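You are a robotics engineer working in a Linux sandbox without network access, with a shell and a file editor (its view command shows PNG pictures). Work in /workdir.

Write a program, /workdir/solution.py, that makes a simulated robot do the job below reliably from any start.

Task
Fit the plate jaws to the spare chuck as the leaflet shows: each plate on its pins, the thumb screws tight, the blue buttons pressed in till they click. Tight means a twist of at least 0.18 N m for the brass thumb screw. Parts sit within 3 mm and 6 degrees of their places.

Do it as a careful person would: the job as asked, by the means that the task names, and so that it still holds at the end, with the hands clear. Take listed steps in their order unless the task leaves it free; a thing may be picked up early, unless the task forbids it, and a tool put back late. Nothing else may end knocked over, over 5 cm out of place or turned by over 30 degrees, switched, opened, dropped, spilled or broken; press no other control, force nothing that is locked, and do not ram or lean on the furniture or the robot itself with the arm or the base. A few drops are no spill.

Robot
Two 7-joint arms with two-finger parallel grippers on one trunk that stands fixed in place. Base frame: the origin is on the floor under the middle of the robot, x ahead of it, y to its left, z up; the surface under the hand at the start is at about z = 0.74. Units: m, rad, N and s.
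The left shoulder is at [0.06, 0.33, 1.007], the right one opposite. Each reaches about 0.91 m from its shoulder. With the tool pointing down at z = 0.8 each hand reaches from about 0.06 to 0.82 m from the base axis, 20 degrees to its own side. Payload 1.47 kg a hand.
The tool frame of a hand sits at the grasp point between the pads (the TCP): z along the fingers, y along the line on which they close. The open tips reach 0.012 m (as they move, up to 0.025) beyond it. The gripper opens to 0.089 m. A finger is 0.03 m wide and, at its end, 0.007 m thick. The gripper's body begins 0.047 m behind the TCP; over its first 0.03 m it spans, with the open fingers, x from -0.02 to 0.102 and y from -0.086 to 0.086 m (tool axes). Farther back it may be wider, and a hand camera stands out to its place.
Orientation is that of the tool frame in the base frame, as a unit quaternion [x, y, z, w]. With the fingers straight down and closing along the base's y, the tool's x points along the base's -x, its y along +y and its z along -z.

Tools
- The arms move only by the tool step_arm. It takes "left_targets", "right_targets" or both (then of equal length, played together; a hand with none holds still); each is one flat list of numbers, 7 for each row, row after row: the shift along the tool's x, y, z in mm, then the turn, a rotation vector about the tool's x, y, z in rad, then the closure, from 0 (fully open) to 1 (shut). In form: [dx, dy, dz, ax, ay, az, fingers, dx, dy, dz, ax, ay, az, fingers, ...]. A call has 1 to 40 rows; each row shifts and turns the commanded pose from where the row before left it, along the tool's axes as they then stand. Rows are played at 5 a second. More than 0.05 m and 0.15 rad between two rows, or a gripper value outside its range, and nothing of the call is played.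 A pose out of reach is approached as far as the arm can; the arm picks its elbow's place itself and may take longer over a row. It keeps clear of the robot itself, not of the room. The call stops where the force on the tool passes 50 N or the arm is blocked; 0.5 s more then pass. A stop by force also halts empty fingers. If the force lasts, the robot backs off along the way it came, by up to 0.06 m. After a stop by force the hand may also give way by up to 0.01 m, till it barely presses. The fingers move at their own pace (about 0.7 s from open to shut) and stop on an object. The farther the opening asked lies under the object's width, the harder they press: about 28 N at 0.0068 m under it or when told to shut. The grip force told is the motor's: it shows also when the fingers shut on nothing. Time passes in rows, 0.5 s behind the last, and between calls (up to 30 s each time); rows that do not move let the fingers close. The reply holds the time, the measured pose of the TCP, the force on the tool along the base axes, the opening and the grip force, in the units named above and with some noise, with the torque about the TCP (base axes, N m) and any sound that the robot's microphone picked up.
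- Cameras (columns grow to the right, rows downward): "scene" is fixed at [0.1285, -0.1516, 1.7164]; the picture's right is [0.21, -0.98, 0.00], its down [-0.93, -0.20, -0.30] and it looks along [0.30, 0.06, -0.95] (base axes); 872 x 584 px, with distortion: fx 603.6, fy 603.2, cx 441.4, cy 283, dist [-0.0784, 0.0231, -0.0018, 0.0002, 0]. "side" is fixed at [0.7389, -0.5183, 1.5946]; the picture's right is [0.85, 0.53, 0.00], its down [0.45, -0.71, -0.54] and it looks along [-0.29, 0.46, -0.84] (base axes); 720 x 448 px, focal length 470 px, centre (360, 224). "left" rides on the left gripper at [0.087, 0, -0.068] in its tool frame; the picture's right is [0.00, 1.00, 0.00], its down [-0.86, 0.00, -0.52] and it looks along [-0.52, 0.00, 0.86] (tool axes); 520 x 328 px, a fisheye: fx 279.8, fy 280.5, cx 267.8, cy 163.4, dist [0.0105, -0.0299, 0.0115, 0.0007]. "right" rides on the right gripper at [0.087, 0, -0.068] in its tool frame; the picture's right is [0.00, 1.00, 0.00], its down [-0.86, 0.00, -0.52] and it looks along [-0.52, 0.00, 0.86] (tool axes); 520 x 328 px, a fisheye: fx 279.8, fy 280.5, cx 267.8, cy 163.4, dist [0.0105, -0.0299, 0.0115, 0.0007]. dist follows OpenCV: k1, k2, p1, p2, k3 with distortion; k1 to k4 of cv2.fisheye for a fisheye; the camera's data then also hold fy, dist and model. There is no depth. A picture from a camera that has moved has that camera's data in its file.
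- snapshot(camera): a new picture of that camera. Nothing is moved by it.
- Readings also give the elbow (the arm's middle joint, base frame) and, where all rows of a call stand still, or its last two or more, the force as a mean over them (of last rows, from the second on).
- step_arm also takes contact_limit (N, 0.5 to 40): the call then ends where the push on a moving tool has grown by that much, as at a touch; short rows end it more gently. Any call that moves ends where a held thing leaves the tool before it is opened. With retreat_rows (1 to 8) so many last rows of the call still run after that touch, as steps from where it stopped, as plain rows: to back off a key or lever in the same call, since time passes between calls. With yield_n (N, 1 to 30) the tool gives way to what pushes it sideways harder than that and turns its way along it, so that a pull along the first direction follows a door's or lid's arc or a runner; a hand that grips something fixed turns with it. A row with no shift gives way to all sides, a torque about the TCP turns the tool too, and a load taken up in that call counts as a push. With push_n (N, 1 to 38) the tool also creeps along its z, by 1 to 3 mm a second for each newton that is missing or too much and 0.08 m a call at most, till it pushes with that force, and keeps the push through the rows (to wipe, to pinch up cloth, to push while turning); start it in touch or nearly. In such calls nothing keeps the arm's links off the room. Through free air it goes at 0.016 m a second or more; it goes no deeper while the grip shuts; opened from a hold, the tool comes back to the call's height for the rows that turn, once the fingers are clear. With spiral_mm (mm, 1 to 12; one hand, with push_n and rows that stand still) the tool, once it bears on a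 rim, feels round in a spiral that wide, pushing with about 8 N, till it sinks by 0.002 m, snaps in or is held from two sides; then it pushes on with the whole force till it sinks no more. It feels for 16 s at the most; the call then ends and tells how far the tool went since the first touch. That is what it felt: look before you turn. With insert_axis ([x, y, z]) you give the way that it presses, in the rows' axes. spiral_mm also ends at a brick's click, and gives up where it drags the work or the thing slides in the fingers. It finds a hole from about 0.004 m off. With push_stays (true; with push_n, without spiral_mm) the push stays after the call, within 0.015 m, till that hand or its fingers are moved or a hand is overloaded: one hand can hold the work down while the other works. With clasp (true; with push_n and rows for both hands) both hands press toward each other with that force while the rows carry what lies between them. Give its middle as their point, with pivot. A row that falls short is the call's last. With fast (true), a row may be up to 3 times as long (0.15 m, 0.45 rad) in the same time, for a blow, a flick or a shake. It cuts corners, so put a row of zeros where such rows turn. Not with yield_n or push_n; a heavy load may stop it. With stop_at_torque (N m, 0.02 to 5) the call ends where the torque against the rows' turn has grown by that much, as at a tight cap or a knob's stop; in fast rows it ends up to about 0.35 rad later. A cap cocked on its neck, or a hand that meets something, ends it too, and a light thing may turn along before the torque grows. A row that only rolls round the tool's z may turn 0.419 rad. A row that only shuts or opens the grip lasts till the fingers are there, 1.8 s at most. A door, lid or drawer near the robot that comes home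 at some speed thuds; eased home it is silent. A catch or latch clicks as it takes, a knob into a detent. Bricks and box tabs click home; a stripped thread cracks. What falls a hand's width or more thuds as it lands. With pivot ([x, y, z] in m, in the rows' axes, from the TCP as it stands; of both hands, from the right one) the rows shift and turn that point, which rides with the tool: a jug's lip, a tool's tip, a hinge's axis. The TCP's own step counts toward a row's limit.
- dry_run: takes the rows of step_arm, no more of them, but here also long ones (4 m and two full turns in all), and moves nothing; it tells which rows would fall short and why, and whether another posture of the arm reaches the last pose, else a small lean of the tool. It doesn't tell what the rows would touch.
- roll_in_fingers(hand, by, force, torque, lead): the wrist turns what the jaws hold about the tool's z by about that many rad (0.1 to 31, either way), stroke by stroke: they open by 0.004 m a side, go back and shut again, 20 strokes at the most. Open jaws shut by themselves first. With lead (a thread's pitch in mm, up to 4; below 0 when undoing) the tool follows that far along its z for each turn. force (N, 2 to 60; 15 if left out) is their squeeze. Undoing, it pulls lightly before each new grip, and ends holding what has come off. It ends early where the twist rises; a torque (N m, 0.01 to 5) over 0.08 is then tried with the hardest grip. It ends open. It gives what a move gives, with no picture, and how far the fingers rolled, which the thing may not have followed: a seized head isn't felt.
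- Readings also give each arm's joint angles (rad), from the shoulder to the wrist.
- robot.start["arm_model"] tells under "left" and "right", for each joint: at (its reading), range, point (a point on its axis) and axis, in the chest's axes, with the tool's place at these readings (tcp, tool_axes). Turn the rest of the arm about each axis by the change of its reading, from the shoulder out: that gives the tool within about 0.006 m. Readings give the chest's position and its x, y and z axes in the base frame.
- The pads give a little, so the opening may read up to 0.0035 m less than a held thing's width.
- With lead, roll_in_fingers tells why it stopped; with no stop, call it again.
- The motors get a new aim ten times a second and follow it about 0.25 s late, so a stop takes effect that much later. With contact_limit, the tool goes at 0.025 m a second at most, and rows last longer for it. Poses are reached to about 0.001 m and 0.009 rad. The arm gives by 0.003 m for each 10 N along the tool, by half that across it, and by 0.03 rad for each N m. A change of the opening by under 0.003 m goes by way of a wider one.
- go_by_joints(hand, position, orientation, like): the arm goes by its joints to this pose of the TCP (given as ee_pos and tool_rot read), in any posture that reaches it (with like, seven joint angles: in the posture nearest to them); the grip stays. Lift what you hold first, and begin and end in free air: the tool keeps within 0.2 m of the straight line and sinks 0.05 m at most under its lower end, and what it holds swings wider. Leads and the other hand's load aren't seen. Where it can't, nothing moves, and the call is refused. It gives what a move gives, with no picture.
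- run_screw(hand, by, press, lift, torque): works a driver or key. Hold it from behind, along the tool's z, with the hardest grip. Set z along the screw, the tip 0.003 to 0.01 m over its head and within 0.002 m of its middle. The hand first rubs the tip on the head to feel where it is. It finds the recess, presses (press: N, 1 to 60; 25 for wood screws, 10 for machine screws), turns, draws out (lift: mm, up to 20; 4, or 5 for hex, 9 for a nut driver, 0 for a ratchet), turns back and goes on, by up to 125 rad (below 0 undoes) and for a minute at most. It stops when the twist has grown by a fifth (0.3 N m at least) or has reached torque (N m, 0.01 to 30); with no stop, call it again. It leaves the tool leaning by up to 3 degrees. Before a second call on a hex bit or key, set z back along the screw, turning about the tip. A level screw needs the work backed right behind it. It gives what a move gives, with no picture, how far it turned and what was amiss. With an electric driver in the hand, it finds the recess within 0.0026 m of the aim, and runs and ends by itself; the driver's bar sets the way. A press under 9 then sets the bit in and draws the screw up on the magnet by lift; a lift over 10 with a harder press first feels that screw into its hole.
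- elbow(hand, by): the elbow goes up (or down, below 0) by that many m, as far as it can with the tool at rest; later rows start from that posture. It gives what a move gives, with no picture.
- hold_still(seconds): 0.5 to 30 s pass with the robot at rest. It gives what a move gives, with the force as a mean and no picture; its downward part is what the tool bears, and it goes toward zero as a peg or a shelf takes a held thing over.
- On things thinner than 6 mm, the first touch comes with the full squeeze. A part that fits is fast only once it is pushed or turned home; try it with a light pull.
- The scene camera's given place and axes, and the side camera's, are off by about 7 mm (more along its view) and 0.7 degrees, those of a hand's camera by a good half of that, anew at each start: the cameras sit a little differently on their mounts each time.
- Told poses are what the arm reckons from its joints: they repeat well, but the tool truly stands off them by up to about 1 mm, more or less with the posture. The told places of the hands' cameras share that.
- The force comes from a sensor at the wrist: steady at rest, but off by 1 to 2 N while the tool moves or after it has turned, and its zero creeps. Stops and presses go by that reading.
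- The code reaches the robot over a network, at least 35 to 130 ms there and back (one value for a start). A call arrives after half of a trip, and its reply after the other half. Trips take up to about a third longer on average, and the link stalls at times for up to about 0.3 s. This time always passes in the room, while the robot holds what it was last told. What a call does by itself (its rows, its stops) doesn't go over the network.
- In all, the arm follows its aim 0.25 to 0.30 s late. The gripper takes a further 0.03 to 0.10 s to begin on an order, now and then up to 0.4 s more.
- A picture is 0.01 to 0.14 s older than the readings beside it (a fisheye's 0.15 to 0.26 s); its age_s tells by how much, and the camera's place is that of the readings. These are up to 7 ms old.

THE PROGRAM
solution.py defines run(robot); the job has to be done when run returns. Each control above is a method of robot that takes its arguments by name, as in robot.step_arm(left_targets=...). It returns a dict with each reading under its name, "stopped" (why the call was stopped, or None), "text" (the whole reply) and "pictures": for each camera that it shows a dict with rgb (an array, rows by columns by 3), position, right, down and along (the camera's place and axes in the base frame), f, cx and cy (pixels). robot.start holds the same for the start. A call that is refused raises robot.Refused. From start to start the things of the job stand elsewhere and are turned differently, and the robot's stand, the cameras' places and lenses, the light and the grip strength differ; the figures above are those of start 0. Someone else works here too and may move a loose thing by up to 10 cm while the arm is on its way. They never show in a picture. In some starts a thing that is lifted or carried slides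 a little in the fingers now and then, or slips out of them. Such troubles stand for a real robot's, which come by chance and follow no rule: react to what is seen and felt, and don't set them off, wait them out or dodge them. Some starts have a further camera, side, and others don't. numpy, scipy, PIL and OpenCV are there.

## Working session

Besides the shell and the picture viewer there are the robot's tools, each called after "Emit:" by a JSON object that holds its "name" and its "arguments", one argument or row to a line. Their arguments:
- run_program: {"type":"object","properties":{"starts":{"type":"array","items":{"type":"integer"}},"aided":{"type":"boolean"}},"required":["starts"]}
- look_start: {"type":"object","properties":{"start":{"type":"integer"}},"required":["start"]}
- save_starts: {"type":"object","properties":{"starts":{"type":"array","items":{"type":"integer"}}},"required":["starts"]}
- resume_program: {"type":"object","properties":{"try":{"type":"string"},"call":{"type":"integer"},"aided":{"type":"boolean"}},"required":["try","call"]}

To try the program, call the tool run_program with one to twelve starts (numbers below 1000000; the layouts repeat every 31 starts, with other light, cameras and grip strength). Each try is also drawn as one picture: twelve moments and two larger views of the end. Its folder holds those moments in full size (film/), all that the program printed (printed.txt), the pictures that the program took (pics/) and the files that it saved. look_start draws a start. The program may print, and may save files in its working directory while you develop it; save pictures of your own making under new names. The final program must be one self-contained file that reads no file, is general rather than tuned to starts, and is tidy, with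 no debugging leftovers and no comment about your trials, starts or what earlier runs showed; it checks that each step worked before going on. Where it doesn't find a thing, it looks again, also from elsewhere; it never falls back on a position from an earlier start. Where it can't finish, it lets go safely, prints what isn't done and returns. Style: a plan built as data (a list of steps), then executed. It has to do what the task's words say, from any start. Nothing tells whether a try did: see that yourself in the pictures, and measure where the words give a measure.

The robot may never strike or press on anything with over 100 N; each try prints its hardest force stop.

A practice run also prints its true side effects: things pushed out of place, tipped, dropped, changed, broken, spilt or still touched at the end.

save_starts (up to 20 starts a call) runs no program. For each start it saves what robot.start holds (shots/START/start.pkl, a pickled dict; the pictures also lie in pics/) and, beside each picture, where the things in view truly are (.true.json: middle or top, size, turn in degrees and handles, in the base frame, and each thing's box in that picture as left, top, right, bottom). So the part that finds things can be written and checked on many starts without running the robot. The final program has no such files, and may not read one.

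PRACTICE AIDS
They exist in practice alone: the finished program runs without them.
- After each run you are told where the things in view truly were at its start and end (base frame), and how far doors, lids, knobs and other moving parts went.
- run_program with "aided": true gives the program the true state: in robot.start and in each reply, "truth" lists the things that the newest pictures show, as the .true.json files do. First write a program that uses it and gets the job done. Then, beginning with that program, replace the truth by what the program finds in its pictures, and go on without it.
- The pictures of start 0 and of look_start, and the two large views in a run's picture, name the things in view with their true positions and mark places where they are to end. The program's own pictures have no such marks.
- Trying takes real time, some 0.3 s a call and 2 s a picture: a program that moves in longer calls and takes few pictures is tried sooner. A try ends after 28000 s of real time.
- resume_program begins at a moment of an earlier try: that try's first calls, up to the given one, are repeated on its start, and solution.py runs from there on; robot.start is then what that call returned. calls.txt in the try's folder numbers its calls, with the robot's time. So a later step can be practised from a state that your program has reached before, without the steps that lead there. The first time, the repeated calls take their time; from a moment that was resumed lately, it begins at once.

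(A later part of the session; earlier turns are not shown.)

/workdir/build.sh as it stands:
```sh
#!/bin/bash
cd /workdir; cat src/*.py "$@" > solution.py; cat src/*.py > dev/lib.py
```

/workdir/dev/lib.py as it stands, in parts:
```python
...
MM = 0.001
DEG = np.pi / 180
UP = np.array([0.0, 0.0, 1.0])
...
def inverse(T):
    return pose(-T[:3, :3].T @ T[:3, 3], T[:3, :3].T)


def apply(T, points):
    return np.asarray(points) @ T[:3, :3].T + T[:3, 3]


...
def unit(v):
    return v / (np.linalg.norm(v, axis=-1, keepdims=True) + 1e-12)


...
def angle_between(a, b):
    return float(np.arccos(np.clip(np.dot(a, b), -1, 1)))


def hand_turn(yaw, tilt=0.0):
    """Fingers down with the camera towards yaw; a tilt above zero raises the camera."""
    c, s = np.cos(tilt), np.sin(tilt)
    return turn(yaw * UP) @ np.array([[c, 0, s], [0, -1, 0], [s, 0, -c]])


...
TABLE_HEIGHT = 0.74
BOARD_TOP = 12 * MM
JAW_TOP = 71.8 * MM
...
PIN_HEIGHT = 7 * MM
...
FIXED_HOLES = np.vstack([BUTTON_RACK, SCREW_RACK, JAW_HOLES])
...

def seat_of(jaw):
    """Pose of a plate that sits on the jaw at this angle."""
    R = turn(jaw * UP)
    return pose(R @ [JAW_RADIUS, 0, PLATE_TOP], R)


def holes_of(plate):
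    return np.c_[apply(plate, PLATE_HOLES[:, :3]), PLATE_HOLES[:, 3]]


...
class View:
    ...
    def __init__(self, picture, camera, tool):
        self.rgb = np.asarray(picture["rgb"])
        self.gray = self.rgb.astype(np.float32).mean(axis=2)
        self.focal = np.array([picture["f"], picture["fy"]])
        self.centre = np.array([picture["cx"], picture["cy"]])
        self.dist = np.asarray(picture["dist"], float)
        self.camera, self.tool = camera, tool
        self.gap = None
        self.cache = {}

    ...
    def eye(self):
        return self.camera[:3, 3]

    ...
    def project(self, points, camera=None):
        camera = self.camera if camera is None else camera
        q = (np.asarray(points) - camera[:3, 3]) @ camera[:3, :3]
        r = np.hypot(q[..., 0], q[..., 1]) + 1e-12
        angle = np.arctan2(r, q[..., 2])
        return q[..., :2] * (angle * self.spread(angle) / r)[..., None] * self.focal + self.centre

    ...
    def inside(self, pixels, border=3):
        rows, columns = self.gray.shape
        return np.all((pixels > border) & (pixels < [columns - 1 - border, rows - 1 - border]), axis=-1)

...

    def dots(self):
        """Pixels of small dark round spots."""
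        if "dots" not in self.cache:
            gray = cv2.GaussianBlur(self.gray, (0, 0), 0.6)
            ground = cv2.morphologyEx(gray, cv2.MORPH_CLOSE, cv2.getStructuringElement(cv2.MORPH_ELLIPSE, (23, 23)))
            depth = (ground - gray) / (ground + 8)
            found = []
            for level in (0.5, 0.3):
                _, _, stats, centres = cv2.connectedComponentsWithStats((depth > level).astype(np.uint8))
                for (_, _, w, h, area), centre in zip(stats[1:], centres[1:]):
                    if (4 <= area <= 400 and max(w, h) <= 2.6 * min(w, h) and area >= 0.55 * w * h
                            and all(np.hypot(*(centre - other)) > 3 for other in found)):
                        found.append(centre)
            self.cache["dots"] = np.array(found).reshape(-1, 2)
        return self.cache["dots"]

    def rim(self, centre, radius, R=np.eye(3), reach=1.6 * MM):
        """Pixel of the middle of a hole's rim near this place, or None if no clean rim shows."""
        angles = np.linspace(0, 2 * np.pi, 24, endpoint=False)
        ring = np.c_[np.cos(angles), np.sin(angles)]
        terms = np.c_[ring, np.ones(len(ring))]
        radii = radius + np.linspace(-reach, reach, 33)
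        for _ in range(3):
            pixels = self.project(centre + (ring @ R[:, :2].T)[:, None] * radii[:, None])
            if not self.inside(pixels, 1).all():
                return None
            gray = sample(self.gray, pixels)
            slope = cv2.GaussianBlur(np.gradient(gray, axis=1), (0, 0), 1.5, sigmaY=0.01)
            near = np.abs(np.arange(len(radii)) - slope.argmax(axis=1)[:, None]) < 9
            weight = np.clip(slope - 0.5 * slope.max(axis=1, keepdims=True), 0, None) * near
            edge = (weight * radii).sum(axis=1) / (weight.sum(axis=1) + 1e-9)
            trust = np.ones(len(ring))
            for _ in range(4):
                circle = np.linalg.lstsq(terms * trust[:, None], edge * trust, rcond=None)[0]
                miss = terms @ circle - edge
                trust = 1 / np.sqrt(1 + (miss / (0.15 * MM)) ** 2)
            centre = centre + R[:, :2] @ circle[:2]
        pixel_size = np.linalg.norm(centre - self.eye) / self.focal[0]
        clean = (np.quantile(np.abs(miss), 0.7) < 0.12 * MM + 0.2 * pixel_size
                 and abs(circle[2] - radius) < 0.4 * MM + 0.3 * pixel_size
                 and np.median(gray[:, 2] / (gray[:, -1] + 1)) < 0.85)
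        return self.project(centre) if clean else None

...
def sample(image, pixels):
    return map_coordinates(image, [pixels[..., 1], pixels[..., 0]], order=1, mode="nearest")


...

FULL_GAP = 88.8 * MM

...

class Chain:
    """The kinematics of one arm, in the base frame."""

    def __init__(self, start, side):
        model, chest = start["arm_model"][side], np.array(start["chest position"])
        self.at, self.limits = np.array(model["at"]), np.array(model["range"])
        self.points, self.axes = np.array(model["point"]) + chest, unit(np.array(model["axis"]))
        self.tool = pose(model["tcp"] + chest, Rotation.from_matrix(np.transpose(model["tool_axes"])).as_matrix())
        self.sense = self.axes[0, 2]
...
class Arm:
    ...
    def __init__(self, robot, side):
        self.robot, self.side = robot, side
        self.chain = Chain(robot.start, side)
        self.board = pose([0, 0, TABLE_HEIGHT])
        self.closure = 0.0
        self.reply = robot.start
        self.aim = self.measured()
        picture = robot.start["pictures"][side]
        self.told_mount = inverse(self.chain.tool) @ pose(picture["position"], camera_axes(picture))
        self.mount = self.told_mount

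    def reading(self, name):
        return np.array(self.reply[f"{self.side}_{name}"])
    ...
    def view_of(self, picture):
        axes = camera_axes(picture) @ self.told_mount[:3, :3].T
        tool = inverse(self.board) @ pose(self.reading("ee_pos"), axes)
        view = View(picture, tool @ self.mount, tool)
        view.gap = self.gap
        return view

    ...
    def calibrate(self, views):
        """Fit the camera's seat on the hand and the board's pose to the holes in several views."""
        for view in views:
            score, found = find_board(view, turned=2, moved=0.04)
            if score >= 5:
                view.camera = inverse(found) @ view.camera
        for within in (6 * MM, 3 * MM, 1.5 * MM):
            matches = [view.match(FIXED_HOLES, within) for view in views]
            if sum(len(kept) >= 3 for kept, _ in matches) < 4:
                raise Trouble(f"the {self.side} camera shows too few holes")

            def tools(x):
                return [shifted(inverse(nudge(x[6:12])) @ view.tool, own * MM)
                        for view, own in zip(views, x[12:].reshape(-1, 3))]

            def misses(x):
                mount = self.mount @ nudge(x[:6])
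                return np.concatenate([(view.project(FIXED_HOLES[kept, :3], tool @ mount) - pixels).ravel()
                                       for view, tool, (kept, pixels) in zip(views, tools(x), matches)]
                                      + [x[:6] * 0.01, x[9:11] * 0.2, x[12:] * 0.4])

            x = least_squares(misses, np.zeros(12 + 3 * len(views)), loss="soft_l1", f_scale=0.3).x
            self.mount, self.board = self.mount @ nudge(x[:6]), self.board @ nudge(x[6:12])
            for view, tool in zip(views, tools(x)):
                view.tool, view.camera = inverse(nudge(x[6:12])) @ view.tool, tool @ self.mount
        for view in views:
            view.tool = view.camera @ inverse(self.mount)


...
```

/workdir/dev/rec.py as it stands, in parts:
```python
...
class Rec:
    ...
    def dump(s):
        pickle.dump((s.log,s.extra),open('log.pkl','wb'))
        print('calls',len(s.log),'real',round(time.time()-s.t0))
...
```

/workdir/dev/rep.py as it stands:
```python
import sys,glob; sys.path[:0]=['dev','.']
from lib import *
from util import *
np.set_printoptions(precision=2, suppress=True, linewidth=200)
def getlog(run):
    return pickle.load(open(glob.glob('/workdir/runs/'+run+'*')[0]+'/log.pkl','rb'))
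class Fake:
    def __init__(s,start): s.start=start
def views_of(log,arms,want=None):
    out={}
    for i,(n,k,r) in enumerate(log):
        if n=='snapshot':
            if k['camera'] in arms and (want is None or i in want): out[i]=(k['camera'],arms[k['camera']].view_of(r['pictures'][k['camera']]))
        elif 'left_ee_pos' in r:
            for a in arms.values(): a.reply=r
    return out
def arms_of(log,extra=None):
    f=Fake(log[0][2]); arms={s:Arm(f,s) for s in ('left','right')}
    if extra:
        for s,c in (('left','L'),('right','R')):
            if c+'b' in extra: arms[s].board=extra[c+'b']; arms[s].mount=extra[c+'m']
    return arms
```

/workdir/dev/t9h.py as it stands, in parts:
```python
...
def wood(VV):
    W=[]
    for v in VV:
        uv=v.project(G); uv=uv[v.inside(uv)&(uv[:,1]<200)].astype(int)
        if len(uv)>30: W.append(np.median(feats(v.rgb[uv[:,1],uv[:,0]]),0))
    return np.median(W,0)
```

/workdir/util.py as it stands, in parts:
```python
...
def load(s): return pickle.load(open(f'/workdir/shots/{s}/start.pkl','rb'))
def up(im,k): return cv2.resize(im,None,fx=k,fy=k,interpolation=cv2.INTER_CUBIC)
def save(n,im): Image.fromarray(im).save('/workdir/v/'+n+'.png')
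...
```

View /workdir/v/b.png

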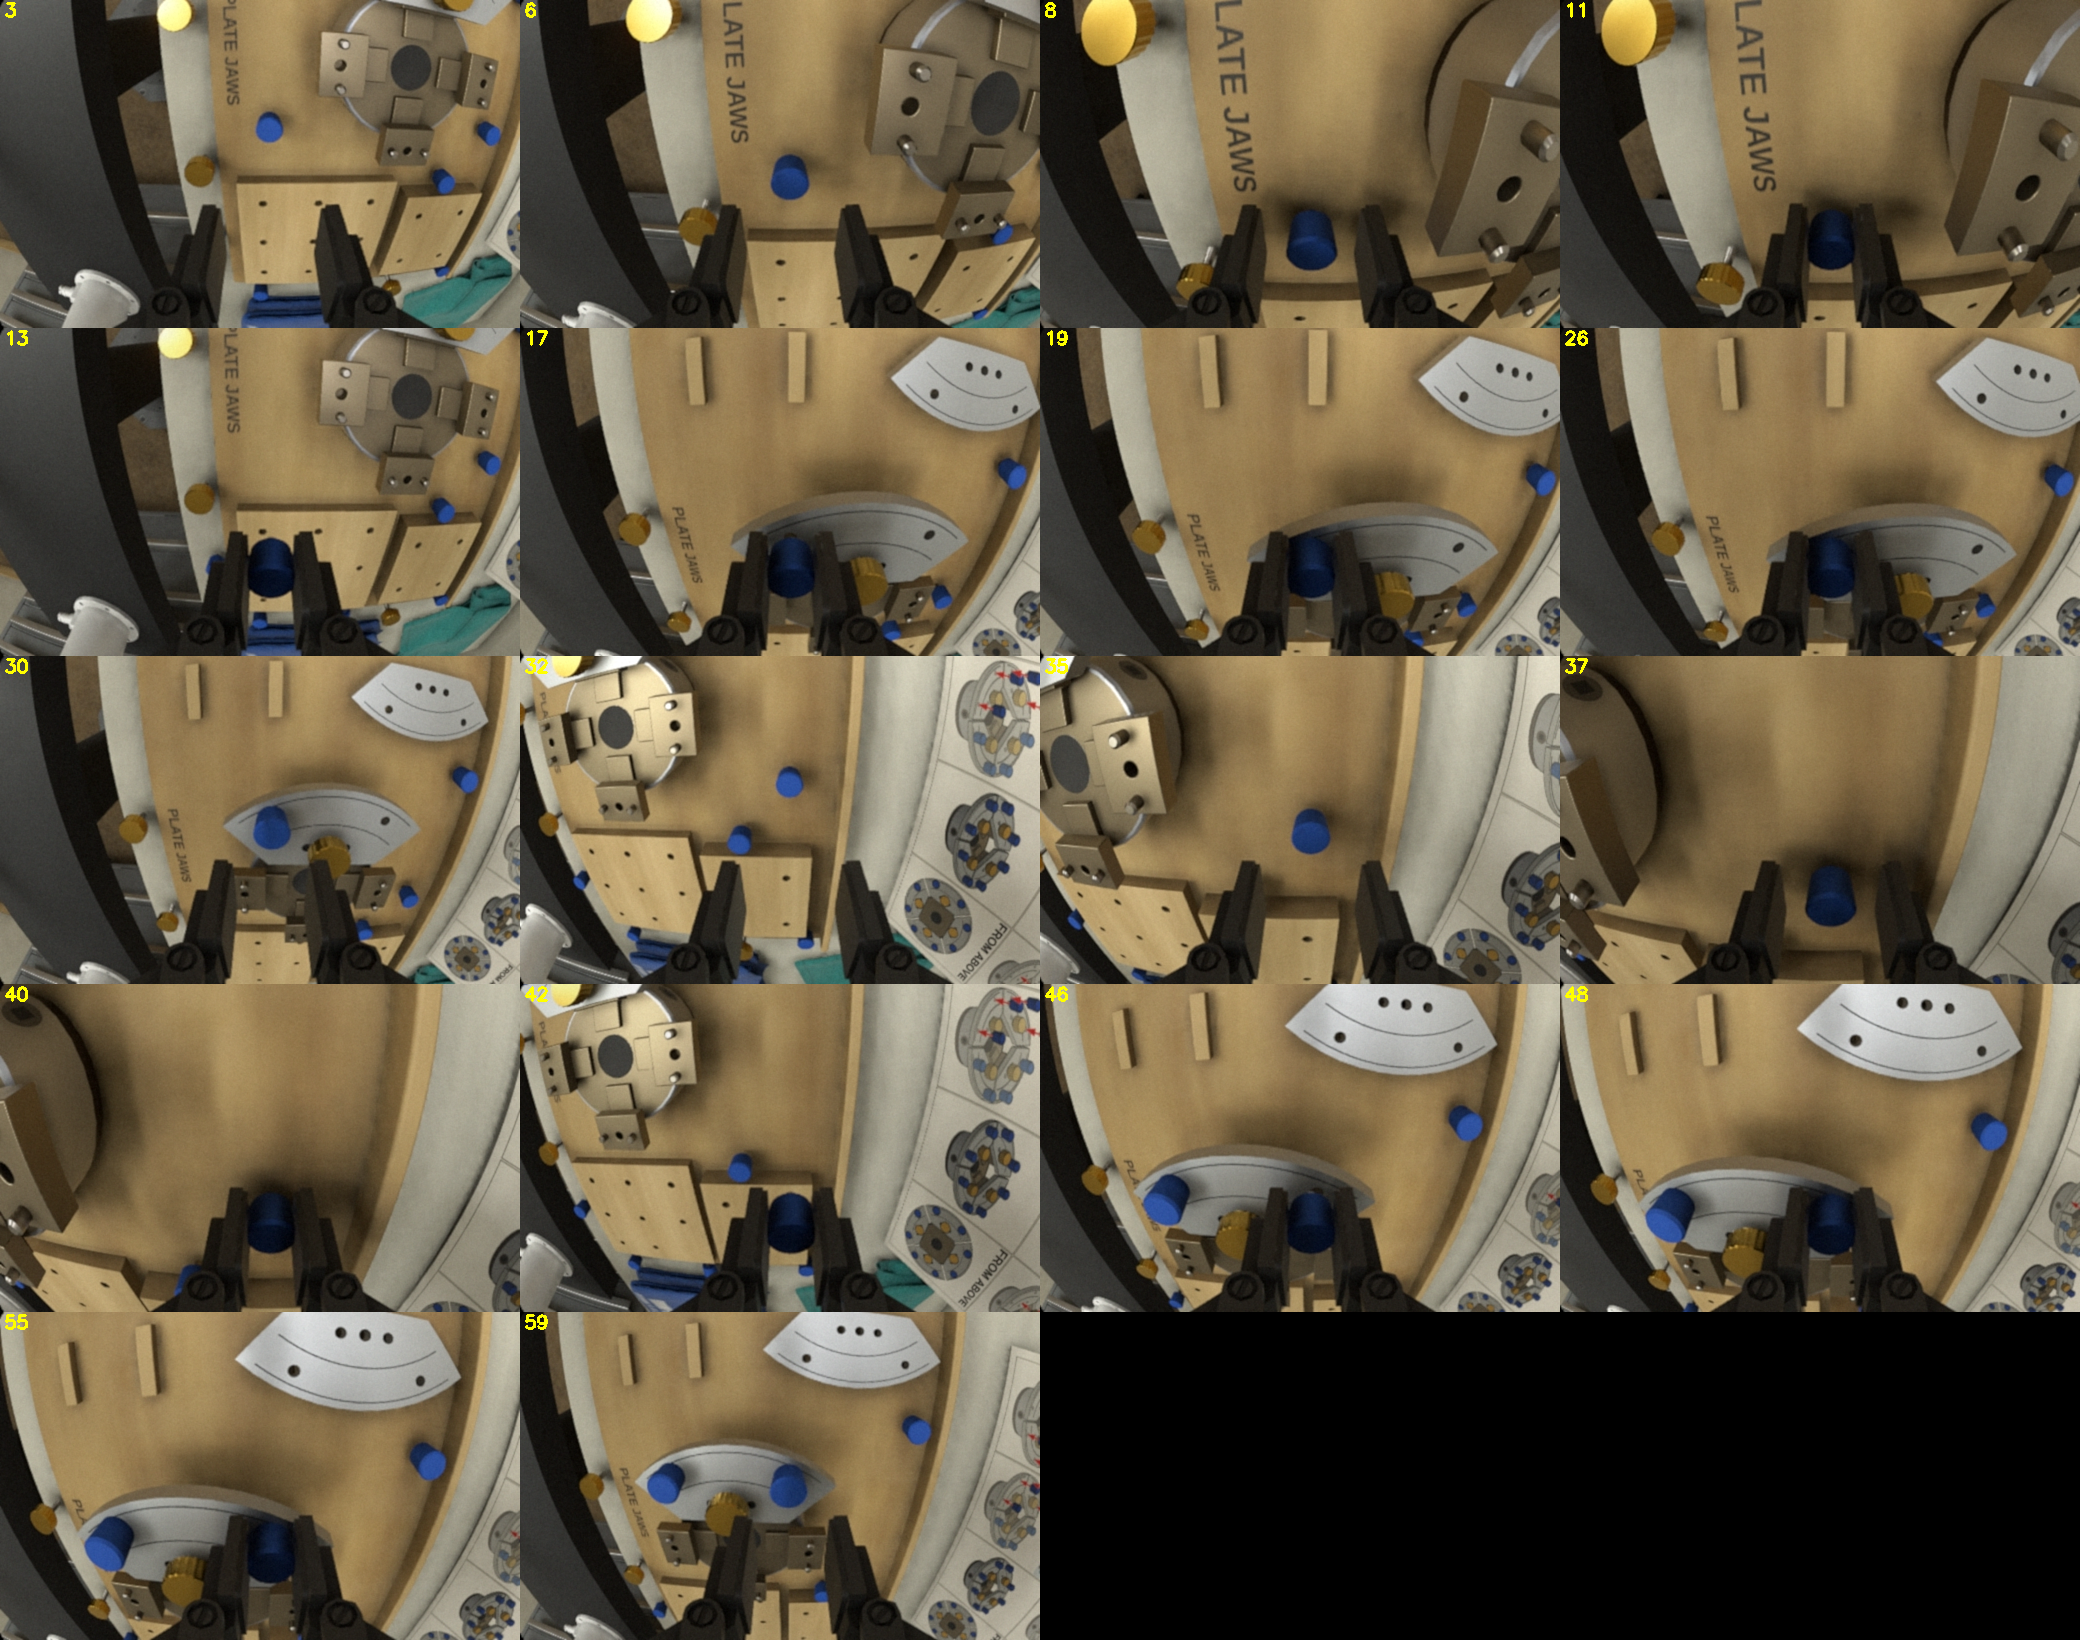

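```bash
cd /workdir && python3 - <<'EOF'
import re
p='src/a_head.py'; s=open(p).read()
s=s.replace('''def hand_turn(yaw, tilt=0.0):''','''def ramp(value, zero, one):
    return np.clip((value - zero) / (one - zero), 0, 1)


def circle(count):
    angles = np.linspace(0, 2 * np.pi, count, endpoint=False)
    return np.c_[np.cos(angles), np.sin(angles)]


def across(axis):
    """Two unit vectors square to an axis and to each other."""
    first = unit(np.cross(axis, np.eye(3)[np.abs(axis).argmin(axis=-1)]))
    return np.stack([first, np.cross(axis, first)], axis=-2)


def hand_turn(yaw, tilt=0.0):''')
s=s.replace('''def seat_of(jaw):''','''PLATE_OUTLINE = np.array([[r * np.cos(a) - 54, r * np.sin(a), 0] for r, ends in ((95, (-1, 1)), (40, (1, -1)))
                          for a in np.linspace(*ends, 11) * 43.6 * DEG]) * MM

# The fixed blocks of the kit as x from, x to, y from, y to, top.
BLOCKS = np.array([[-138.5, 169, -280, 280, 12], [161, 169, -280, 280, 34],
                   [-123, 27.5, -262.5, -112, 24.6], [39.5, 141, -245.5, -125, 33.9],
                   [-66, 66, -19, 19, 71.8], [-19, 19, -66, 66, 71.8]]) * MM
CHUCK_RADIUS, CHUCK_TOP = 52 * MM, 62 * MM
TABLE_EDGE = -183 * MM


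@dataclass(frozen=True)
class Kind:
    """A screw or a button: its head comes first, then the thinner sections down to its tip.

    A section is (from, to, radius at from, radius at to), along the axis from the head's middle.
    """
    name: str
    count: int
    sections: tuple

    @property
    def radius(self):
        return self.sections[0][2]

    @property
    def shoulder(self):
        return self.sections[-1][0]

    @property
    def tip(self):
        return self.sections[-1][1]


SCREW = Kind("thumb screw", 4, ((-6 * MM, 6 * MM, 13 * MM, 13 * MM), (6 * MM, 11 * MM, 6.5 * MM, 6.5 * MM),
                                (11 * MM, 28 * MM, 2.75 * MM, 2.75 * MM)))
BUTTON = Kind("button", 8, ((-9 * MM, 9 * MM, 10 * MM, 8.75 * MM), (9 * MM, 17 * MM, 2.7 * MM, 2.7 * MM)))


@dataclass(eq=False)
class Part:
    """A screw or button: the middle of its head, and its axis from there to its tip."""
    kind: Kind
    centre: np.ndarray
    axis: np.ndarray
    edges: tuple = field(default=None, repr=False)

    def at(self, along):
        return self.centre + along * self.axis

    def moved(self, T):
        return Part(self.kind, apply(T, self.centre), T[:3, :3] @ self.axis)

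    def slices(self, count=3):
        """Rings of points on the surface: for each section, so many rings."""
        ring = circle(16) @ across(self.axis)
        return np.array([[self.at(t) + r * ring for t, r in zip(np.linspace(t0, t1, count), np.linspace(r0, r1, count))]
                         for t0, t1, r0, r1 in self.kind.sections])

    @property
    def lean(self):
        return angle_between(self.axis, -UP)


def seat_of(jaw):''')
open(p,'w').write(s)
p='src/b_view.py'; s=open(p).read()
s=s.replace('''        angles = np.linspace(0, 2 * np.pi, 24, endpoint=False)
        ring = np.c_[np.cos(angles), np.sin(angles)]
''','''        ring = circle(24)
''').replace('circle = np.linalg.lstsq','fit = np.linalg.lstsq').replace('terms @ circle - edge','terms @ fit - edge').replace('@ circle[:2]','@ fit[:2]').replace('abs(circle[2] - radius)','abs(fit[2] - radius)')
s=s.replace('''        self.gap = None
''','''        self.gap, self.wood = FULL_GAP, np.zeros(2)
''')
s=s.replace('''    def dots(self):''','''    def hues(self):
        """How much yellower and how much redder than the kit's wood each pixel is."""
        if "hues" not in self.cache:
            log = np.log(cv2.GaussianBlur(self.rgb.astype(np.float32), (0, 0), 0.6) + 6)
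            self.cache["hues"] = np.stack([log[..., 1] - log[..., 2], log[..., 0] - log[..., 1]], axis=-1)
        return np.moveaxis(self.cache["hues"] - self.wood.astype(np.float32), -1, 0)

    def tint(self, kind):
        """From 0 to 1: how much each pixel has the colour of this kind of part."""
        if kind not in self.cache:
            yellow, red = self.hues()
            if kind is SCREW:
                self.cache[kind] = ramp(yellow, 0.12, 0.42) * ramp(red - 0.2 * yellow, 0.35, 0.2)
            else:
                self.cache[kind] = ramp(yellow, -0.5, -0.85) * ramp(np.abs(red - 0.7 * yellow), 0.55, 0.35)
        return self.cache[kind]

    def votes(self, kind, places):
        """From 0 to 1: how much each place shows a lone patch of this kind's colour and size."""
        pixels = self.project(places)
        size = kind.radius * self.focal[0] / np.linalg.norm(places - self.eye, axis=1)
        sums = cv2.integral(self.tint(kind))

        def box(half):
            ends = [np.clip(np.round(pixels + 0.5 + sign * half[:, None]), 0, self.gray.shape[::-1]).astype(int)
                    for sign in (-1, 1)]
            (x0, y0), (x1, y1) = ends[0].T, ends[1].T
            return np.array([sums[y1, x1] + sums[y0, x0] - sums[y0, x1] - sums[y1, x0], (x1 - x0) * (y1 - y0) + 1e-3])

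        inner, outer = box(0.75 * size), box(1.8 * size) - box(1.2 * size)
        return np.clip(inner[0] / inner[1] - 1.5 * outer[0] / (outer[1] + 1), 0, 1) * self.inside(pixels)

    def fingers(self):
        """Mask of the pixels that the hand's own fingers cover."""
        if "fingers" not in self.cache:
            mask = np.zeros(self.gray.shape, np.uint8)
            for side in (-1, 1):
                rings = finger_rings(self.gap) * [1, side, 1]
                for pair in zip(rings, rings[1:]):
                    pixels = self.project(apply(self.tool, np.vstack(pair)))
                    cv2.fillConvexPoly(mask, cv2.convexHull(np.round(pixels).astype(np.int32)), 1)
            self.cache["fingers"] = cv2.dilate(mask, np.ones((5, 5), np.uint8)).astype(np.float32)
        return self.cache["fingers"]

    def dots(self):''')
open(p,'w').write(s)
p='src/c_arm.py'; s=open(p).read()
old=s[s.index('FULL_GAP = '):s.index('class Chain')]
s=s.replace(old,'')
s=s.replace('''        view.gap = self.gap
''','''        view.gap, view.wood = self.gap, self.wood
''').replace('''        self.mount = self.told_mount
''','''        self.mount = self.told_mount
        self.wood = np.zeros(2)
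''').replace('''        for view in views:
            view.tool = view.camera @ inverse(self.mount)
''','''        self.wood = np.median(np.hstack([wood_hues(view) for view in views]), axis=1) + self.wood
        for view in views:
            view.tool, view.wood = view.camera @ inverse(self.mount), self.wood
''').replace("x[:6] * 0.01, x[9:11] * 0.2, x[12:] * 0.4]","x[:6] * 0.01, x[9:11] * 0.2, x[12:] * 0.4,\n                                         [0.5 * (x[8] + (self.board[2, 3] - TABLE_HEIGHT) / MM)]]")
open(p,'w').write(s)
open('src/a_head.py','a').write('''# ---------------------------------------------------------------- the hand's dimensions

FULL_GAP = 88.8 * MM
PAD_HALF_WIDTH = 15 * MM
# A finger's outline: distance behind its tip, half its width, its thickness out from the pad's face.
FINGER = np.array([[0, 16, 7], [8, 16, 7], [14, 16, 13], [34, 16, 13], [42, 20, 20], [57, 20, 35], [80, 20, 50]]) * MM


def tip_reach(gap):
    """How far the finger tips reach beyond the TCP at this opening."""
    return np.sqrt((55 * MM) ** 2 - (gap / 2 - 8.9 * MM) ** 2) - 30.4 * MM


def finger_rings(gap):
    """The corners of the cross sections of the finger on the tool's +y side."""
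    return np.array([[[x, gap / 2 + y, tip_reach(gap) - back] for x, y in ((-w, 0), (w, 0), (w, out), (-w, out))]
                     for back, w, out in FINGER])


''')
open('src/b_view.py','a').write('''def wood_hues(view):
    """The hues at places of the board that show in a picture."""
    places = np.array([[x, y, BOARD_TOP] for x, y in product(np.arange(-0.12, 0.15, 0.01), np.arange(-0.25, 0.11, 0.01))
                       if np.hypot(x, y) > 0.09])
    pixels = view.project(places)
    pixels = pixels[view.inside(pixels) & (sample(view.fingers(), pixels) == 0) & (sample(view.gray, pixels) < 200)]
    return np.array([sample(hue, pixels) for hue in view.hues()])


''')
EOF
cat > src/d_terrain.py <<'EOF'
# ---------------------------------------------------------------- what stands on the table

class Terrain:
    """The height of whatever stands on the table, on a grid of 1 mm; all counts as solid down to the table."""
    CORNER, SHAPE = np.array([-0.36, -0.62]), (900, 1240)
    MARGINS = np.array([0, 1, 2, 3, 5, 8, 12]) * MM

    def __init__(self, heights=None):
        self.heights = np.zeros(self.SHAPE, np.float32) if heights is None else heights.copy()
        self.grown = None

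    @classmethod
    def cells(cls, points):
        cells = np.round((points[..., :2] - cls.CORNER) / MM).astype(np.int32)
        return np.clip(cells, 0, np.array(cls.SHAPE) - 1)

    def height(self, points):
        cells = self.cells(points)
        return self.heights[cells[..., 0], cells[..., 1]]

    def add(self, points, top=None):
        """Stand a solid on the table: the hull of these points, as high as the highest."""
        cells = self.cells(points)
        (x0, y0), (x1, y1) = cells.min(axis=0), cells.max(axis=0) + 1
        mask = np.zeros((x1 - x0, y1 - y0), np.uint8)
        cv2.fillConvexPoly(mask, cv2.convexHull((cells - [x0, y0])[:, ::-1].astype(np.int32)), 1)
        area = self.heights[x0:x1, y0:y1]
        np.maximum(area, mask * (points[:, 2].max() if top is None else top), out=area)
        self.grown = None

    def add_part(self, part):
        for rings in part.slices():
            for pair in zip(rings, rings[1:]):
                self.add(np.vstack(pair))

    def add_plate(self, plate):
        outline = apply(plate, PLATE_OUTLINE)
        for k in range(len(outline) // 2 - 1):
            self.add(outline[[k, k + 1, -k - 2, -k - 1]])

    def clearance(self, points):
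        """For each set of points (the last axis but one), the margin that all of them keep; -1 mm if they do not."""
        if self.grown is None:
            self.grown = np.array([cv2.dilate(self.heights, cv2.getStructuringElement(
                cv2.MORPH_ELLIPSE, (2 * round(margin / MM) + 1,) * 2)) + np.float32(margin) for margin in self.MARGINS])
        cells = self.cells(points)
        kept = (points[..., 2] > self.grown[:, cells[..., 0], cells[..., 1]]).all(axis=-1).sum(axis=0)
        return np.r_[-MM, self.MARGINS][kept]


def kit_terrain():
    terrain = Terrain()
    for x0, x1, y0, y1, top in BLOCKS:
        terrain.add(np.array([[x, y, top] for x, y in product((x0, x1), (y0, y1))]))
    terrain.add(circle(32) * CHUCK_RADIUS, CHUCK_TOP)
    for jaw in np.arange(4) * 90 * DEG:
        for pin in holes_of(seat_of(jaw))[1:3]:
            terrain.add(pin[:2] + circle(8) * pin[3], JAW_TOP + PIN_HEIGHT)
    return terrain


EOF
cat > src/e_parts.py <<'EOF'
# ---------------------------------------------------------------- finding screws and buttons

OUTLINE_NORMALS = circle(48)[:25]


def off_outline(sections, centres, axes, eyes, rays):
    """By how much each ray passes outside the part's outline; poses along the first axis, rays along the second."""
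    end_on = axes @ rays.T
    side_on = np.sqrt(np.maximum(1 - end_on ** 2, 1e-8))
    offsets = eyes - centres[:, None]
    offsets = offsets - (offsets * rays).sum(axis=-1, keepdims=True) * rays
    along = (offsets * axes[:, None]).sum(axis=-1) / side_on
    beside = np.sqrt(np.maximum((offsets ** 2).sum(axis=-1) - along ** 2, 0))
    cos, sin = OUTLINE_NORMALS.T
    lengthwise = side_on[..., None] * cos
    round_about = np.sqrt(1 - lengthwise ** 2)
    reach = along[..., None] * cos + beside[..., None] * sin
    return np.min([(reach - np.maximum(t0 * lengthwise + r0 * round_about, t1 * lengthwise + r1 * round_about)).max(axis=-1)
                   for t0, t1, r0, r1 in sections], axis=0)


def coloured(kind):
    """The sections that have the part's colour: all but the steel shank."""
    return kind.sections[:-1]


def edges_in(view, part, guided, held=False):
    """Eyes, rays and weights of the points where the part's colour ends; if guided, near its outline."""
    kind, sight = part.kind, part.centre - view.eye
    radii = np.arange(3 * MM, kind.radius + 8 * MM, 0.25 * MM)
    spokes = circle(32) @ across(unit(sight))
    points = part.centre + spokes[:, None] * radii[:, None]
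    pixels = view.project(points)
    tint = sample(view.tint(kind), pixels)
    blur = max(np.linalg.norm(sight) / view.focal[0] / (0.25 * MM), 2)
    drop = -cv2.GaussianBlur(np.gradient(tint, axis=1), (0, 0), blur, sigmaY=0.01) * blur * 3
    if guided:
        rays = unit(points[:, ::8] - view.eye).reshape(-1, 3)
        off = off_outline(coloured(kind), part.centre[None], part.axis[None], view.eye, rays).reshape(len(spokes), -1)
        off = np.array([np.interp(radii, radii[::8], row, right=1) for row in off])
        best = (drop * np.exp(-0.5 * (off / (2 * MM)) ** 2)).argmax(axis=1)
    else:
        best = (drop * np.sqrt(radii) * (np.cumsum(tint, axis=1) / np.arange(1, len(radii) + 1) + 0.2)).argmax(axis=1)
    near = np.abs(np.arange(len(radii)) - best[:, None]) <= 2 * blur
    peak = (drop * near).max(axis=1)
    weight = np.clip(drop - 0.6 * peak[:, None], 0, None) * near + 1e-9
    ends = part.centre + spokes * ((weight * radii).sum(axis=1) / weight.sum(axis=1))[:, None]
    pixels = view.project(ends)
    keep = (peak > 0.3) & view.inside(pixels) & (held | (sample(view.fingers(), pixels) == 0))
    trust = np.minimum(peak, 0.8) / (0.25 * MM + 0.3 * np.linalg.norm(sight) / view.focal[0])
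    return np.c_[np.tile(view.eye, (len(ends), 1)), unit(ends - view.eye), trust][keep]


def fit_outline(kind, centres, axes, edges, rounds=8, firm=(0.02, 0.3)):
    """Fit several poses to the edges at once; firm holds them near their start (per mm, per rad)."""
    def moved(x):
        return centres + x[:, :3] * MM, unit(axes + (x[:, None, 3:] @ sideways)[:, 0] * 0.1)

    def misses(x):
        return off_outline(coloured(kind), *moved(x), edges[:, :3], edges[:, 3:6]) * edges[:, 6]

    sideways, x = across(axes), np.zeros((len(axes), 5))
    stiffness = np.repeat([firm[0], firm[1] * 0.1], [3, 2]) ** 2
    for scale in np.geomspace(4, 1, rounds):
        miss = misses(x)
        J = np.stack([(misses(x + step) - miss) / 0.1 for step in 0.1 * np.eye(5)], axis=-1)
        weighted = np.swapaxes(J / (1 + (miss / scale) ** 2)[..., None], 1, 2)
        normal = weighted @ J + np.diag(stiffness + 0.3)
        x -= np.clip(np.linalg.solve(normal, weighted @ miss[..., None] + (stiffness * x)[..., None])[..., 0], -3, 3)
    return *moved(x), np.log1p(misses(x) ** 2).mean(axis=1)


def shank_shown(views, part):
    """How clearly a steel shank shows where this pose puts it, from 0 up."""
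    t0, t1, radius, _ = part.kind.sections[-1]
    contrasts = []
    for view in views:
        line = np.array([part.at(t) for t in np.linspace(t0 + 2 * MM, t1 - MM, 6)])
        rays = unit(line - view.eye)
        behind = rays[0] @ part.axis > 0
        shown = off_outline(coloured(part.kind), part.centre[None], part.axis[None], view.eye, rays)[0] > MM
        sideways = unit(np.cross(rays, part.axis))
        pixels = view.project(line[:, None] + sideways[:, None] * (np.array([-2, -0.6, 0, 0.6, 2]) * radius)[:, None])
        keep = (shown | ~behind) & view.inside(pixels).all(axis=1) & (sample(view.fingers(), pixels).max(axis=1) == 0)
        colours = np.stack([np.log(sample(view.gray, pixels) + 10), *(2 * sample(hue, pixels) for hue in view.hues())], -1)
        steps = np.linalg.norm(colours[:, 1:4, None] - colours[:, None, [0, 4]], axis=-1).min(axis=2).max(axis=1)
        contrasts += list((np.minimum(steps, 0.6) - sample(view.tint(part.kind), pixels[:, 2]) * 0.3 - 0.2)[keep])
    return np.sum(contrasts) / (len(contrasts) + 6)


def rest_gap(part, ground):
    """How far the part floats over what it rests on; below 0, how far it sinks in."""
    rings = part.slices(5)
    in_hole = np.linalg.norm(ground.holes[:, :2] - part.at(part.kind.tip)[:2], axis=1).min() < 3 * MM
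    points = (rings[:-1] if in_hole and part.lean < 20 * DEG else rings).reshape(-1, 3)
    nudges = np.vstack([[0, 0], circle(6) * 2 * MM])
    gaps = np.array([(points[:, 2] - ground.height(points[:, :2] + by)).min() for by in nudges])
    return float(np.clip(0, gaps.min(), gaps.max()))


def fit_part(views, kind, centre, ground):
    """The pose that best explains the colour patch at this place, and how badly it does."""
    rough = Part(kind, centre, -UP)
    edges = np.vstack([edges_in(view, rough, False) for view in views])
    if len(edges) < 24:
        return rough, np.inf
    axes = np.vstack([-UP, np.c_[circle(5), -np.ones(5)], np.c_[circle(8)[:4], np.zeros(4)]])
    centres, axes, costs = fit_outline(kind, np.tile(centre, (len(axes), 1)), unit(axes), edges[::1 + len(edges) // 130])
    tried, results = [], []
    for k in np.argsort(costs):
        if costs[k] < costs.min() + 0.2 and len(tried) < 3 and all(abs(axes[k] @ other) < 0.96 for other in tried):
            tried.append(axes[k])
            for sense in (1, -1):
                part, cost = refine(views, Part(kind, centres[k], sense * axes[k]))
                gap = min(abs(rest_gap(part, ground)), 8 * MM)
                results.append((cost + 60 * max(gap - 1.5 * MM, 0) - shank_shown(views, part), cost, part))
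    _, cost, part = min(results, key=lambda result: result[0])
    return part, cost


def refine(views, part, rounds=2, held=False, **options):
    """Fit a pose to the edges near its outline; gives the part and how badly it fits."""
    for _ in range(rounds):
        edges = np.vstack([edges_in(view, part, True, held) for view in views])
        if len(edges) < 12:
            return part, np.inf
        centres, axes, costs = fit_outline(part.kind, part.centre[None], part.axis[None], edges, 5, **options)
        part = Part(part.kind, centres[0], axes[0], edges)
    return part, costs[0]


def find_parts(views, kind, ground, places):
    """The parts of this kind that two or more views show near these places."""
    votes = np.array([view.votes(kind, places) for view in views])
    keep = votes.sum(axis=0) > 0.9
    votes, places, found = votes[:, keep], places[keep], []
    while votes.size and votes.sum(axis=0).max() > 0.9:
        best = votes.sum(axis=0).argmax()
        voters = np.flatnonzero(votes[:, best] > 0.2)
        part, cost = fit_part([views[k] for k in voters], kind, places[best], ground)
        if DEBUG: print('   ', kind.name, places[best]*1e3, votes[:, best].sum().round(1), len(voters), '->', part.centre*1e3, round(part.lean/DEG), 'cost %.2f gap %.1f shank %.2f'%(cost, rest_gap(part, ground)*1e3, shank_shown([views[k] for k in voters], part)), len(part.edges) if part.edges is not None else 0)
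        good = len(voters) > 1 and cost < 0.9 and abs(rest_gap(part, ground)) < 8 * MM
        votes[:, np.linalg.norm(places - places[best], axis=1) < 10 * MM] = 0
        if good and all(np.linalg.norm(part.centre - other.centre) > 12 * MM for other in found):
            found.append(part)
            for view, row in zip(views, votes):
                sight = part.centre - view.eye
                row[np.linalg.norm(np.cross(unit(places - view.eye), sight), axis=1) < kind.radius + 2 * MM] = 0
    return found


def places_over(ground, low, high):
    """Places on a grid between two corners where the middle of a head could be."""
    grid = np.stack(np.meshgrid(*(np.arange(a, b, 4 * MM) for a, b in zip(low, high))), axis=-1).reshape(-1, 2)
    return np.vstack([np.c_[grid, ground.height(grid) + lift] for lift in np.arange(6, 36, 5.5) * MM])

DEBUG=False

EOF
./build.sh; cat > dev/data.py <<'EOF'
from rep import *
import lib, os
RUNS=sorted(x.split('/')[-1] for x in glob.glob('/workdir/runs/02[34]_*'))
def dataset(run):
    """views (calibrated anew), truth in the board frame"""
    log,ex=pickle.load(open('/workdir/runs/%s/log.pkl'%run,'rb'))
    arms=arms_of(log,ex); V=views_of(log,arms)
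    nR,nL=ex['nR'],ex['nL']
    right=[v for i,(s,v) in V.items() if i<nR]; left=[v for i,(s,v) in V.items() if i>=nL]
    arms['right'].calibrate(right); arms['left'].calibrate(left)
    close=[v for i,(s,v) in views_of(log,arms).items() if nR<=i<nL]
    P=np.array([t['centre'] for t in ex['things'] if 'plate' in t['name']])[:4]
    c=np.r_[P.mean(0)[:2]-[0.0117,0.1912+0.0003],0.74]
    T=[dict(kind='screw' if 'screw' in t['name'] else 'button',p=np.array(t['centre'])-c,tilt=t['tilt'],yaw=t['yaw']) for t in ex['things'] if 'plate' not in t['name']]
    return right,close,left,T,arms
def cached(run):
    f='/workdir/dev/cache/%s.pkl'%run
    if not os.path.exists(f):
        d=dataset(run)
        for v in d[0]+d[1]+d[2]: v.cache={}
        for a in d[4].values(): a.reply={k:v for k,v in a.reply.items() if k!='pictures'}
        os.makedirs('/workdir/dev/cache',exist_ok=True); pickle.dump(d,open(f,'wb'))
    return pickle.load(open(f,'rb'))
def crop(v,p,half=0.03,size=96,img=None):
    uv=v.project(p); r=half/np.linalg.norm(p-v.eye)*v.focal[0]
    if not v.inside(uv,0.3*r): return None
    M=np.array([[2*r/size,0,uv[0]-r],[0,2*r/size,uv[1]-r]])
    return cv2.warpAffine(v.rgb if img is None else img,M,(size,size),flags=cv2.INTER_CUBIC|cv2.WARP_INVERSE_MAP)
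EOF
cat > dev/t11.py <<'EOF'
from data import *
import time
lib.DEBUG=len(sys.argv)>1
ground=kit_terrain(); ground.holes=FIXED_HOLES
places=places_over(ground,(-0.2,-0.42),(0.3,0.3))
E=[]
for run in [r for r in RUNS if len(sys.argv)==1 or r.split('start')[1] in sys.argv[1:]]:
    right,close,left,T,arms=cached(run); t0=time.time()
    out=''
    for kind,name in ((SCREW,'screw'),(BUTTON,'button')):
        F=find_parts(right,kind,ground,places); used=set()
        for t in [t for t in T if t['kind']==name][:kind.count]:
            d=[np.linalg.norm(f.at((kind.tip+kind.sections[0][0])/2)-t['p']) for f in F]
            k=int(np.argmin(d)); f=F[k]; e=(f.at((kind.tip+kind.sections[0][0])/2)-t['p'])*1e3
            if d[k]<0.03: used.add(k)
            if d[k]>0.003 or abs(f.lean/DEG-t['tilt'])>6: out+='\n   BAD %s %s tilt %d: err %s lean %d'%(name,t['p']*1e3,t['tilt'],e,f.lean/DEG)
            else: E.append([*e,f.lean/DEG-t['tilt'],name=='screw',t['tilt']])
        for k,f in enumerate(F):
            if k not in used: out+='\n   EXTRA %s %s lean %d'%(name,f.centre*1e3,f.lean/DEG)
    print(run,arms['right'].board[2,3].round(4),arms['left'].board[2,3].round(4),'%.1fs'%(time.time()-t0),out,flush=True)
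E=np.array(E)
for s in (0,1):
    for m in (E[:,5]<5,E[:,5]>=5): e=E[(E[:,4]==s)&m]; print(s,len(e),e[:,:4].mean(0),e[:,:4].std(0))
EOF
cd dev; python3 t11.py 0
```

```text
    thumb screw [ 148. -192.   40.] 5.9 6 -> [ 149.47 -192.44   38.19] 159 cost 0.75 gap -0.8 shank -0.13 177
    thumb screw [148.  -92.   23.5] 5.3 6 -> [148.06 -92.71  24.56] 69 cost 0.38 gap -1.6 shank 0.18 190
    thumb screw [  48. -304.    6.] 4.1 6 -> [  46.97 -305.01    8.53] 83 cost 1.05 gap -5.1 shank -0.09 148
    thumb screw [  48. -296.   17.] 3.4 5 -> [  50.   -307.61    0.85] 114 cost 1.20 gap -13.4 shank -0.03 153
    thumb screw [  48. -292.   28.] 2.5 5 -> [  47.1  -305.06    8.16] 81 cost 1.01 gap -5.6 shank -0.10 141
    thumb screw [  56.  -300.    11.5] 2.3 5 -> [  49.84 -307.71    0.56] 117 cost 1.19 gap -13.6 shank -0.01 153
    thumb screw [  40.  -300.    11.5] 2.2 6 -> [  47.29 -305.23    8.34] 76 cost 0.99 gap -5.7 shank -0.11 144
    thumb screw [-96.  20.  29.] 2.1 2 -> [-93.95  15.16  38.31] 21 cost 0.27 gap -0.9 shank 0.00 54
    thumb screw [  48. -292.    6.] 1.9 5 -> [  48.96 -304.87    2.02] 118 cost 1.50 gap -12.1 shank 0.10 160
    thumb screw [  48. -308.   17.] 1.8 5 -> [  46.99 -305.16    8.38] 83 cost 1.04 gap -5.3 shank -0.09 141
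    thumb screw [  52.  -284.    33.5] 1.7 4 -> [  47.82 -304.34    5.19] 123 cost 1.50 gap -9.0 shank 0.17 122
    thumb screw [  56.  -288.    22.5] 1.6 2 -> [  47.02 -303.44    8.66] 85 cost 1.16 gap -4.8 shank 0.10 62
    thumb screw [  56.  -300.    22.5] 1.5 4 -> [  47.17 -303.71    8.36] 86 cost 1.24 gap -5.0 shank 0.13 122
    thumb screw [  40.  -300.    22.5] 1.4 3 -> [  48.1  -306.33    6.54] 105 cost 0.73 gap -7.6 shank -0.08 88
    button [  96.  -108.    34.5] 7.9 8 -> [  97.03 -107.98   28.36] 5 cost 0.57 gap -0.8 shank 0.00 256
    button [-164.   -88.    11.5] 6.8 7 -> [-163.43  -87.32    8.77] 64 cost 0.86 gap -3.0 shank 0.16 206
    button [-164. -132.   17.] 6.8 7 -> [-163.27 -133.21   15.63] 15 cost 0.52 gap -1.5 shank 0.00 197
    button [132.  -52.   34.5] 5.7 6 -> [135.25 -50.71  28.73] 8 cost 0.44 gap -0.5 shank 0.00 172
    button [ -88. -304.    6.] 4.3 5 -> [ -89.48 -303.9     8.69] 168 cost 0.66 gap -2.1 shank 0.18 127
    button [-168.  -12.    6.] 4.1 5 -> [-163.13   -9.98   11.94] 66 cost 0.78 gap 0.3 shank 0.14 142
    button [ -12. -280.   29.] 4.1 4 -> [ -10.35 -280.58   27.49] 13 cost 0.27 gap 0.0 shank 0.00 128
    button [-164.  -236.    11.5] 4.0 4 -> [-163.93 -236.29    8.59] 64 cost 0.88 gap -3.2 shank 0.15 128
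    button [  68. -336.    6.] 1.5 5 -> [  64.8  -334.27   13.15] 49 cost 0.64 gap -0.1 shank 0.00 83
    button [-124. -348.   28.] 1.5 4 -> [-118.29 -344.55   32.52] 65 cost 0.51 gap 20.9 shank 0.00 54
    button [-128.  -356.    22.5] 1.1 3 -> [-122.55 -350.32   27.88] 139 cost 0.39 gap 14.6 shank 0.08 37
    button [-120.  -340.    33.5] 1.0 3 -> [-122.53 -350.25   27.94] 139 cost 0.39 gap 14.7 shank 0.08 37
    button [-132. -364.   17.] 1.0 3 -> [-122.58 -350.4    27.8 ] 139 cost 0.39 gap 14.6 shank 0.08 37
    button [-112. -336.    6.] 0.9 4 -> [-109.36 -335.4     9.27] 71 cost 0.63 gap -1.9 shank 0.02 57
    button [ 256.  -164.    22.5] 0.9 2 -> [ 256.  -164.    22.5] 0 cost inf gap 5.5 shank 0.00 0
    button [-132. -376.    6.] 0.9 3 -> [-120.06 -352.15   26.62] 59 cost 0.31 gap 14.5 shank 0.00 38
023_start0 0.74 0.74 4.4s 
   BAD screw [ 147.7 -192.    29. ] tilt 3: err [ 5.59 -1.6  19.44] lean 158
   BAD screw [  47.7 -304.    17. ] tilt 180: err [ 9.76  2.66 -7.53] lean 105
   BAD screw [-94.3  15.   29. ] tilt 0: err [-1.24  3.69 -0.99] lean 20
   BAD button [ -89.3 -303.    13. ] tilt 180: err [ 0.31 -0.25 -0.4 ] lean 168
   BAD button [-159.3   -9.     9. ] tilt 86: err [-0.2  -0.66  1.29] lean 65
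   BAD button [ -11.3 -279.    25. ] tilt 0: err [ 0.97 -2.46 -1.41] lean 12
   BAD button [-158.3 -236.     9. ] tilt 86: err [-2.04 -0.69 -2.14] lean 64
   BAD button [133.7 -51.   25. ] tilt 0: err [ 2.09  0.52 -0.22] lean 8
   BAD button [-162.3 -133.    13. ] tilt 0: err [-2.   -0.28 -1.24] lean 14
   BAD button [-158.3  -87.     9. ] tilt 86: err [-1.56  0.12 -1.97] lean 64
   EXTRA button [  64.8  -334.27   13.15] lean 48
   EXTRA button [-109.36 -335.4     9.27] lean 70
0 1 [ 1.66  0.08 -0.63  4.85] [0. 0. 0. 0.]
0 0 [nan nan nan nan] [nan nan nan nan]
1 0 [nan nan nan nan] [nan nan nan nan]
1 1 [ 1.04 -0.44 -0.36  4.16] [0. 0. 0. 0.]/workdir/dev/t11.py:23: RuntimeWarning: Mean of empty slice.
  for m in (E[:,5]<5,E[:,5]>=5): e=E[(E[:,4]==s)&m]; print(s,len(e),e[:,:4].mean(0),e[:,:4].std(0))
numpy/_core/_methods.py:136: RuntimeWarning: invalid value encountered in divide
  ret = um.true_divide(
numpy/_core/_methods.py:222: RuntimeWarning: Degrees of freedom <= 0 for slice
  ret = _var(a, axis=axis, dtype=dtype, out=out, ddof=ddof,
numpy/_core/_methods.py:180: RuntimeWarning: invalid value encountered in divide
  arrmean = um.true_divide(arrmean, div, out=arrmean,
numpy/_core/_methods.py:211: RuntimeWarning: invalid value encountered in divide
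  ret = um.true_divide(
```

```bash
cd /workdir/dev; cat > draw.py <<'EOF'
from data import *
def overlay(v,parts,half=0.026,size=156,edges=None,img=None,at=None):
    p=parts[0].centre if at is None else at
    uv=v.project(p); r=half/np.linalg.norm(p-v.eye)*v.focal[0]
    if not v.inside(uv,0): return None
    M=np.array([[2*r/size,0,uv[0]-r],[0,2*r/size,uv[1]-r]])
    im=cv2.warpAffine(v.rgb if img is None else img,M,(size,size),flags=cv2.INTER_CUBIC|cv2.WARP_INVERSE_MAP)
    px=lambda P:((v.project(P)-uv+r)*size/(2*r)*16).astype(np.int32)
    for part,col in zip(parts,((0,255,0),(255,0,255),(0,255,255))):
        for rings in part.slices(2):
            cv2.polylines(im,[cv2.convexHull(px(rings.reshape(-1,3)))],True,col,1,cv2.LINE_AA,4)
    if edges is not None:
        for e in edges:
            if np.allclose(e[:3],v.eye): cv2.circle(im,tuple(px(e[:3]+e[3:6]*0.2).tolist()),20,(255,0,0),-1,cv2.LINE_AA,4)
    return im
def truepart(t):
    k=SCREW if t['kind']=='screw' else BUTTON; a=-UP if t['tilt']<90 else UP
    if t['tilt']==86: a=np.array([np.sin(86*DEG),0,-np.cos(86*DEG)])
    return Part(k,t['p']-a*(k.tip+k.sections[0][0])/2,a)
EOF
cat > t12.py <<'EOF'
from draw import *
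right,close,left,T,arms=cached('023_start0'); ims=[]
for t in T:
    if t['tilt']==65: continue
    p=truepart(t); row=[]
    for v in right+close:
        if v.votes(p.kind,p.centre[None])[0]>0.2: row.append(overlay(v,[p],edges=edges_in(v,p,True)))
    ims+=(row+[row[0]*0]*12)[:12]
save('a',grid(ims,12))
EOF
python3 t12.py
```

```text
(no output)
```

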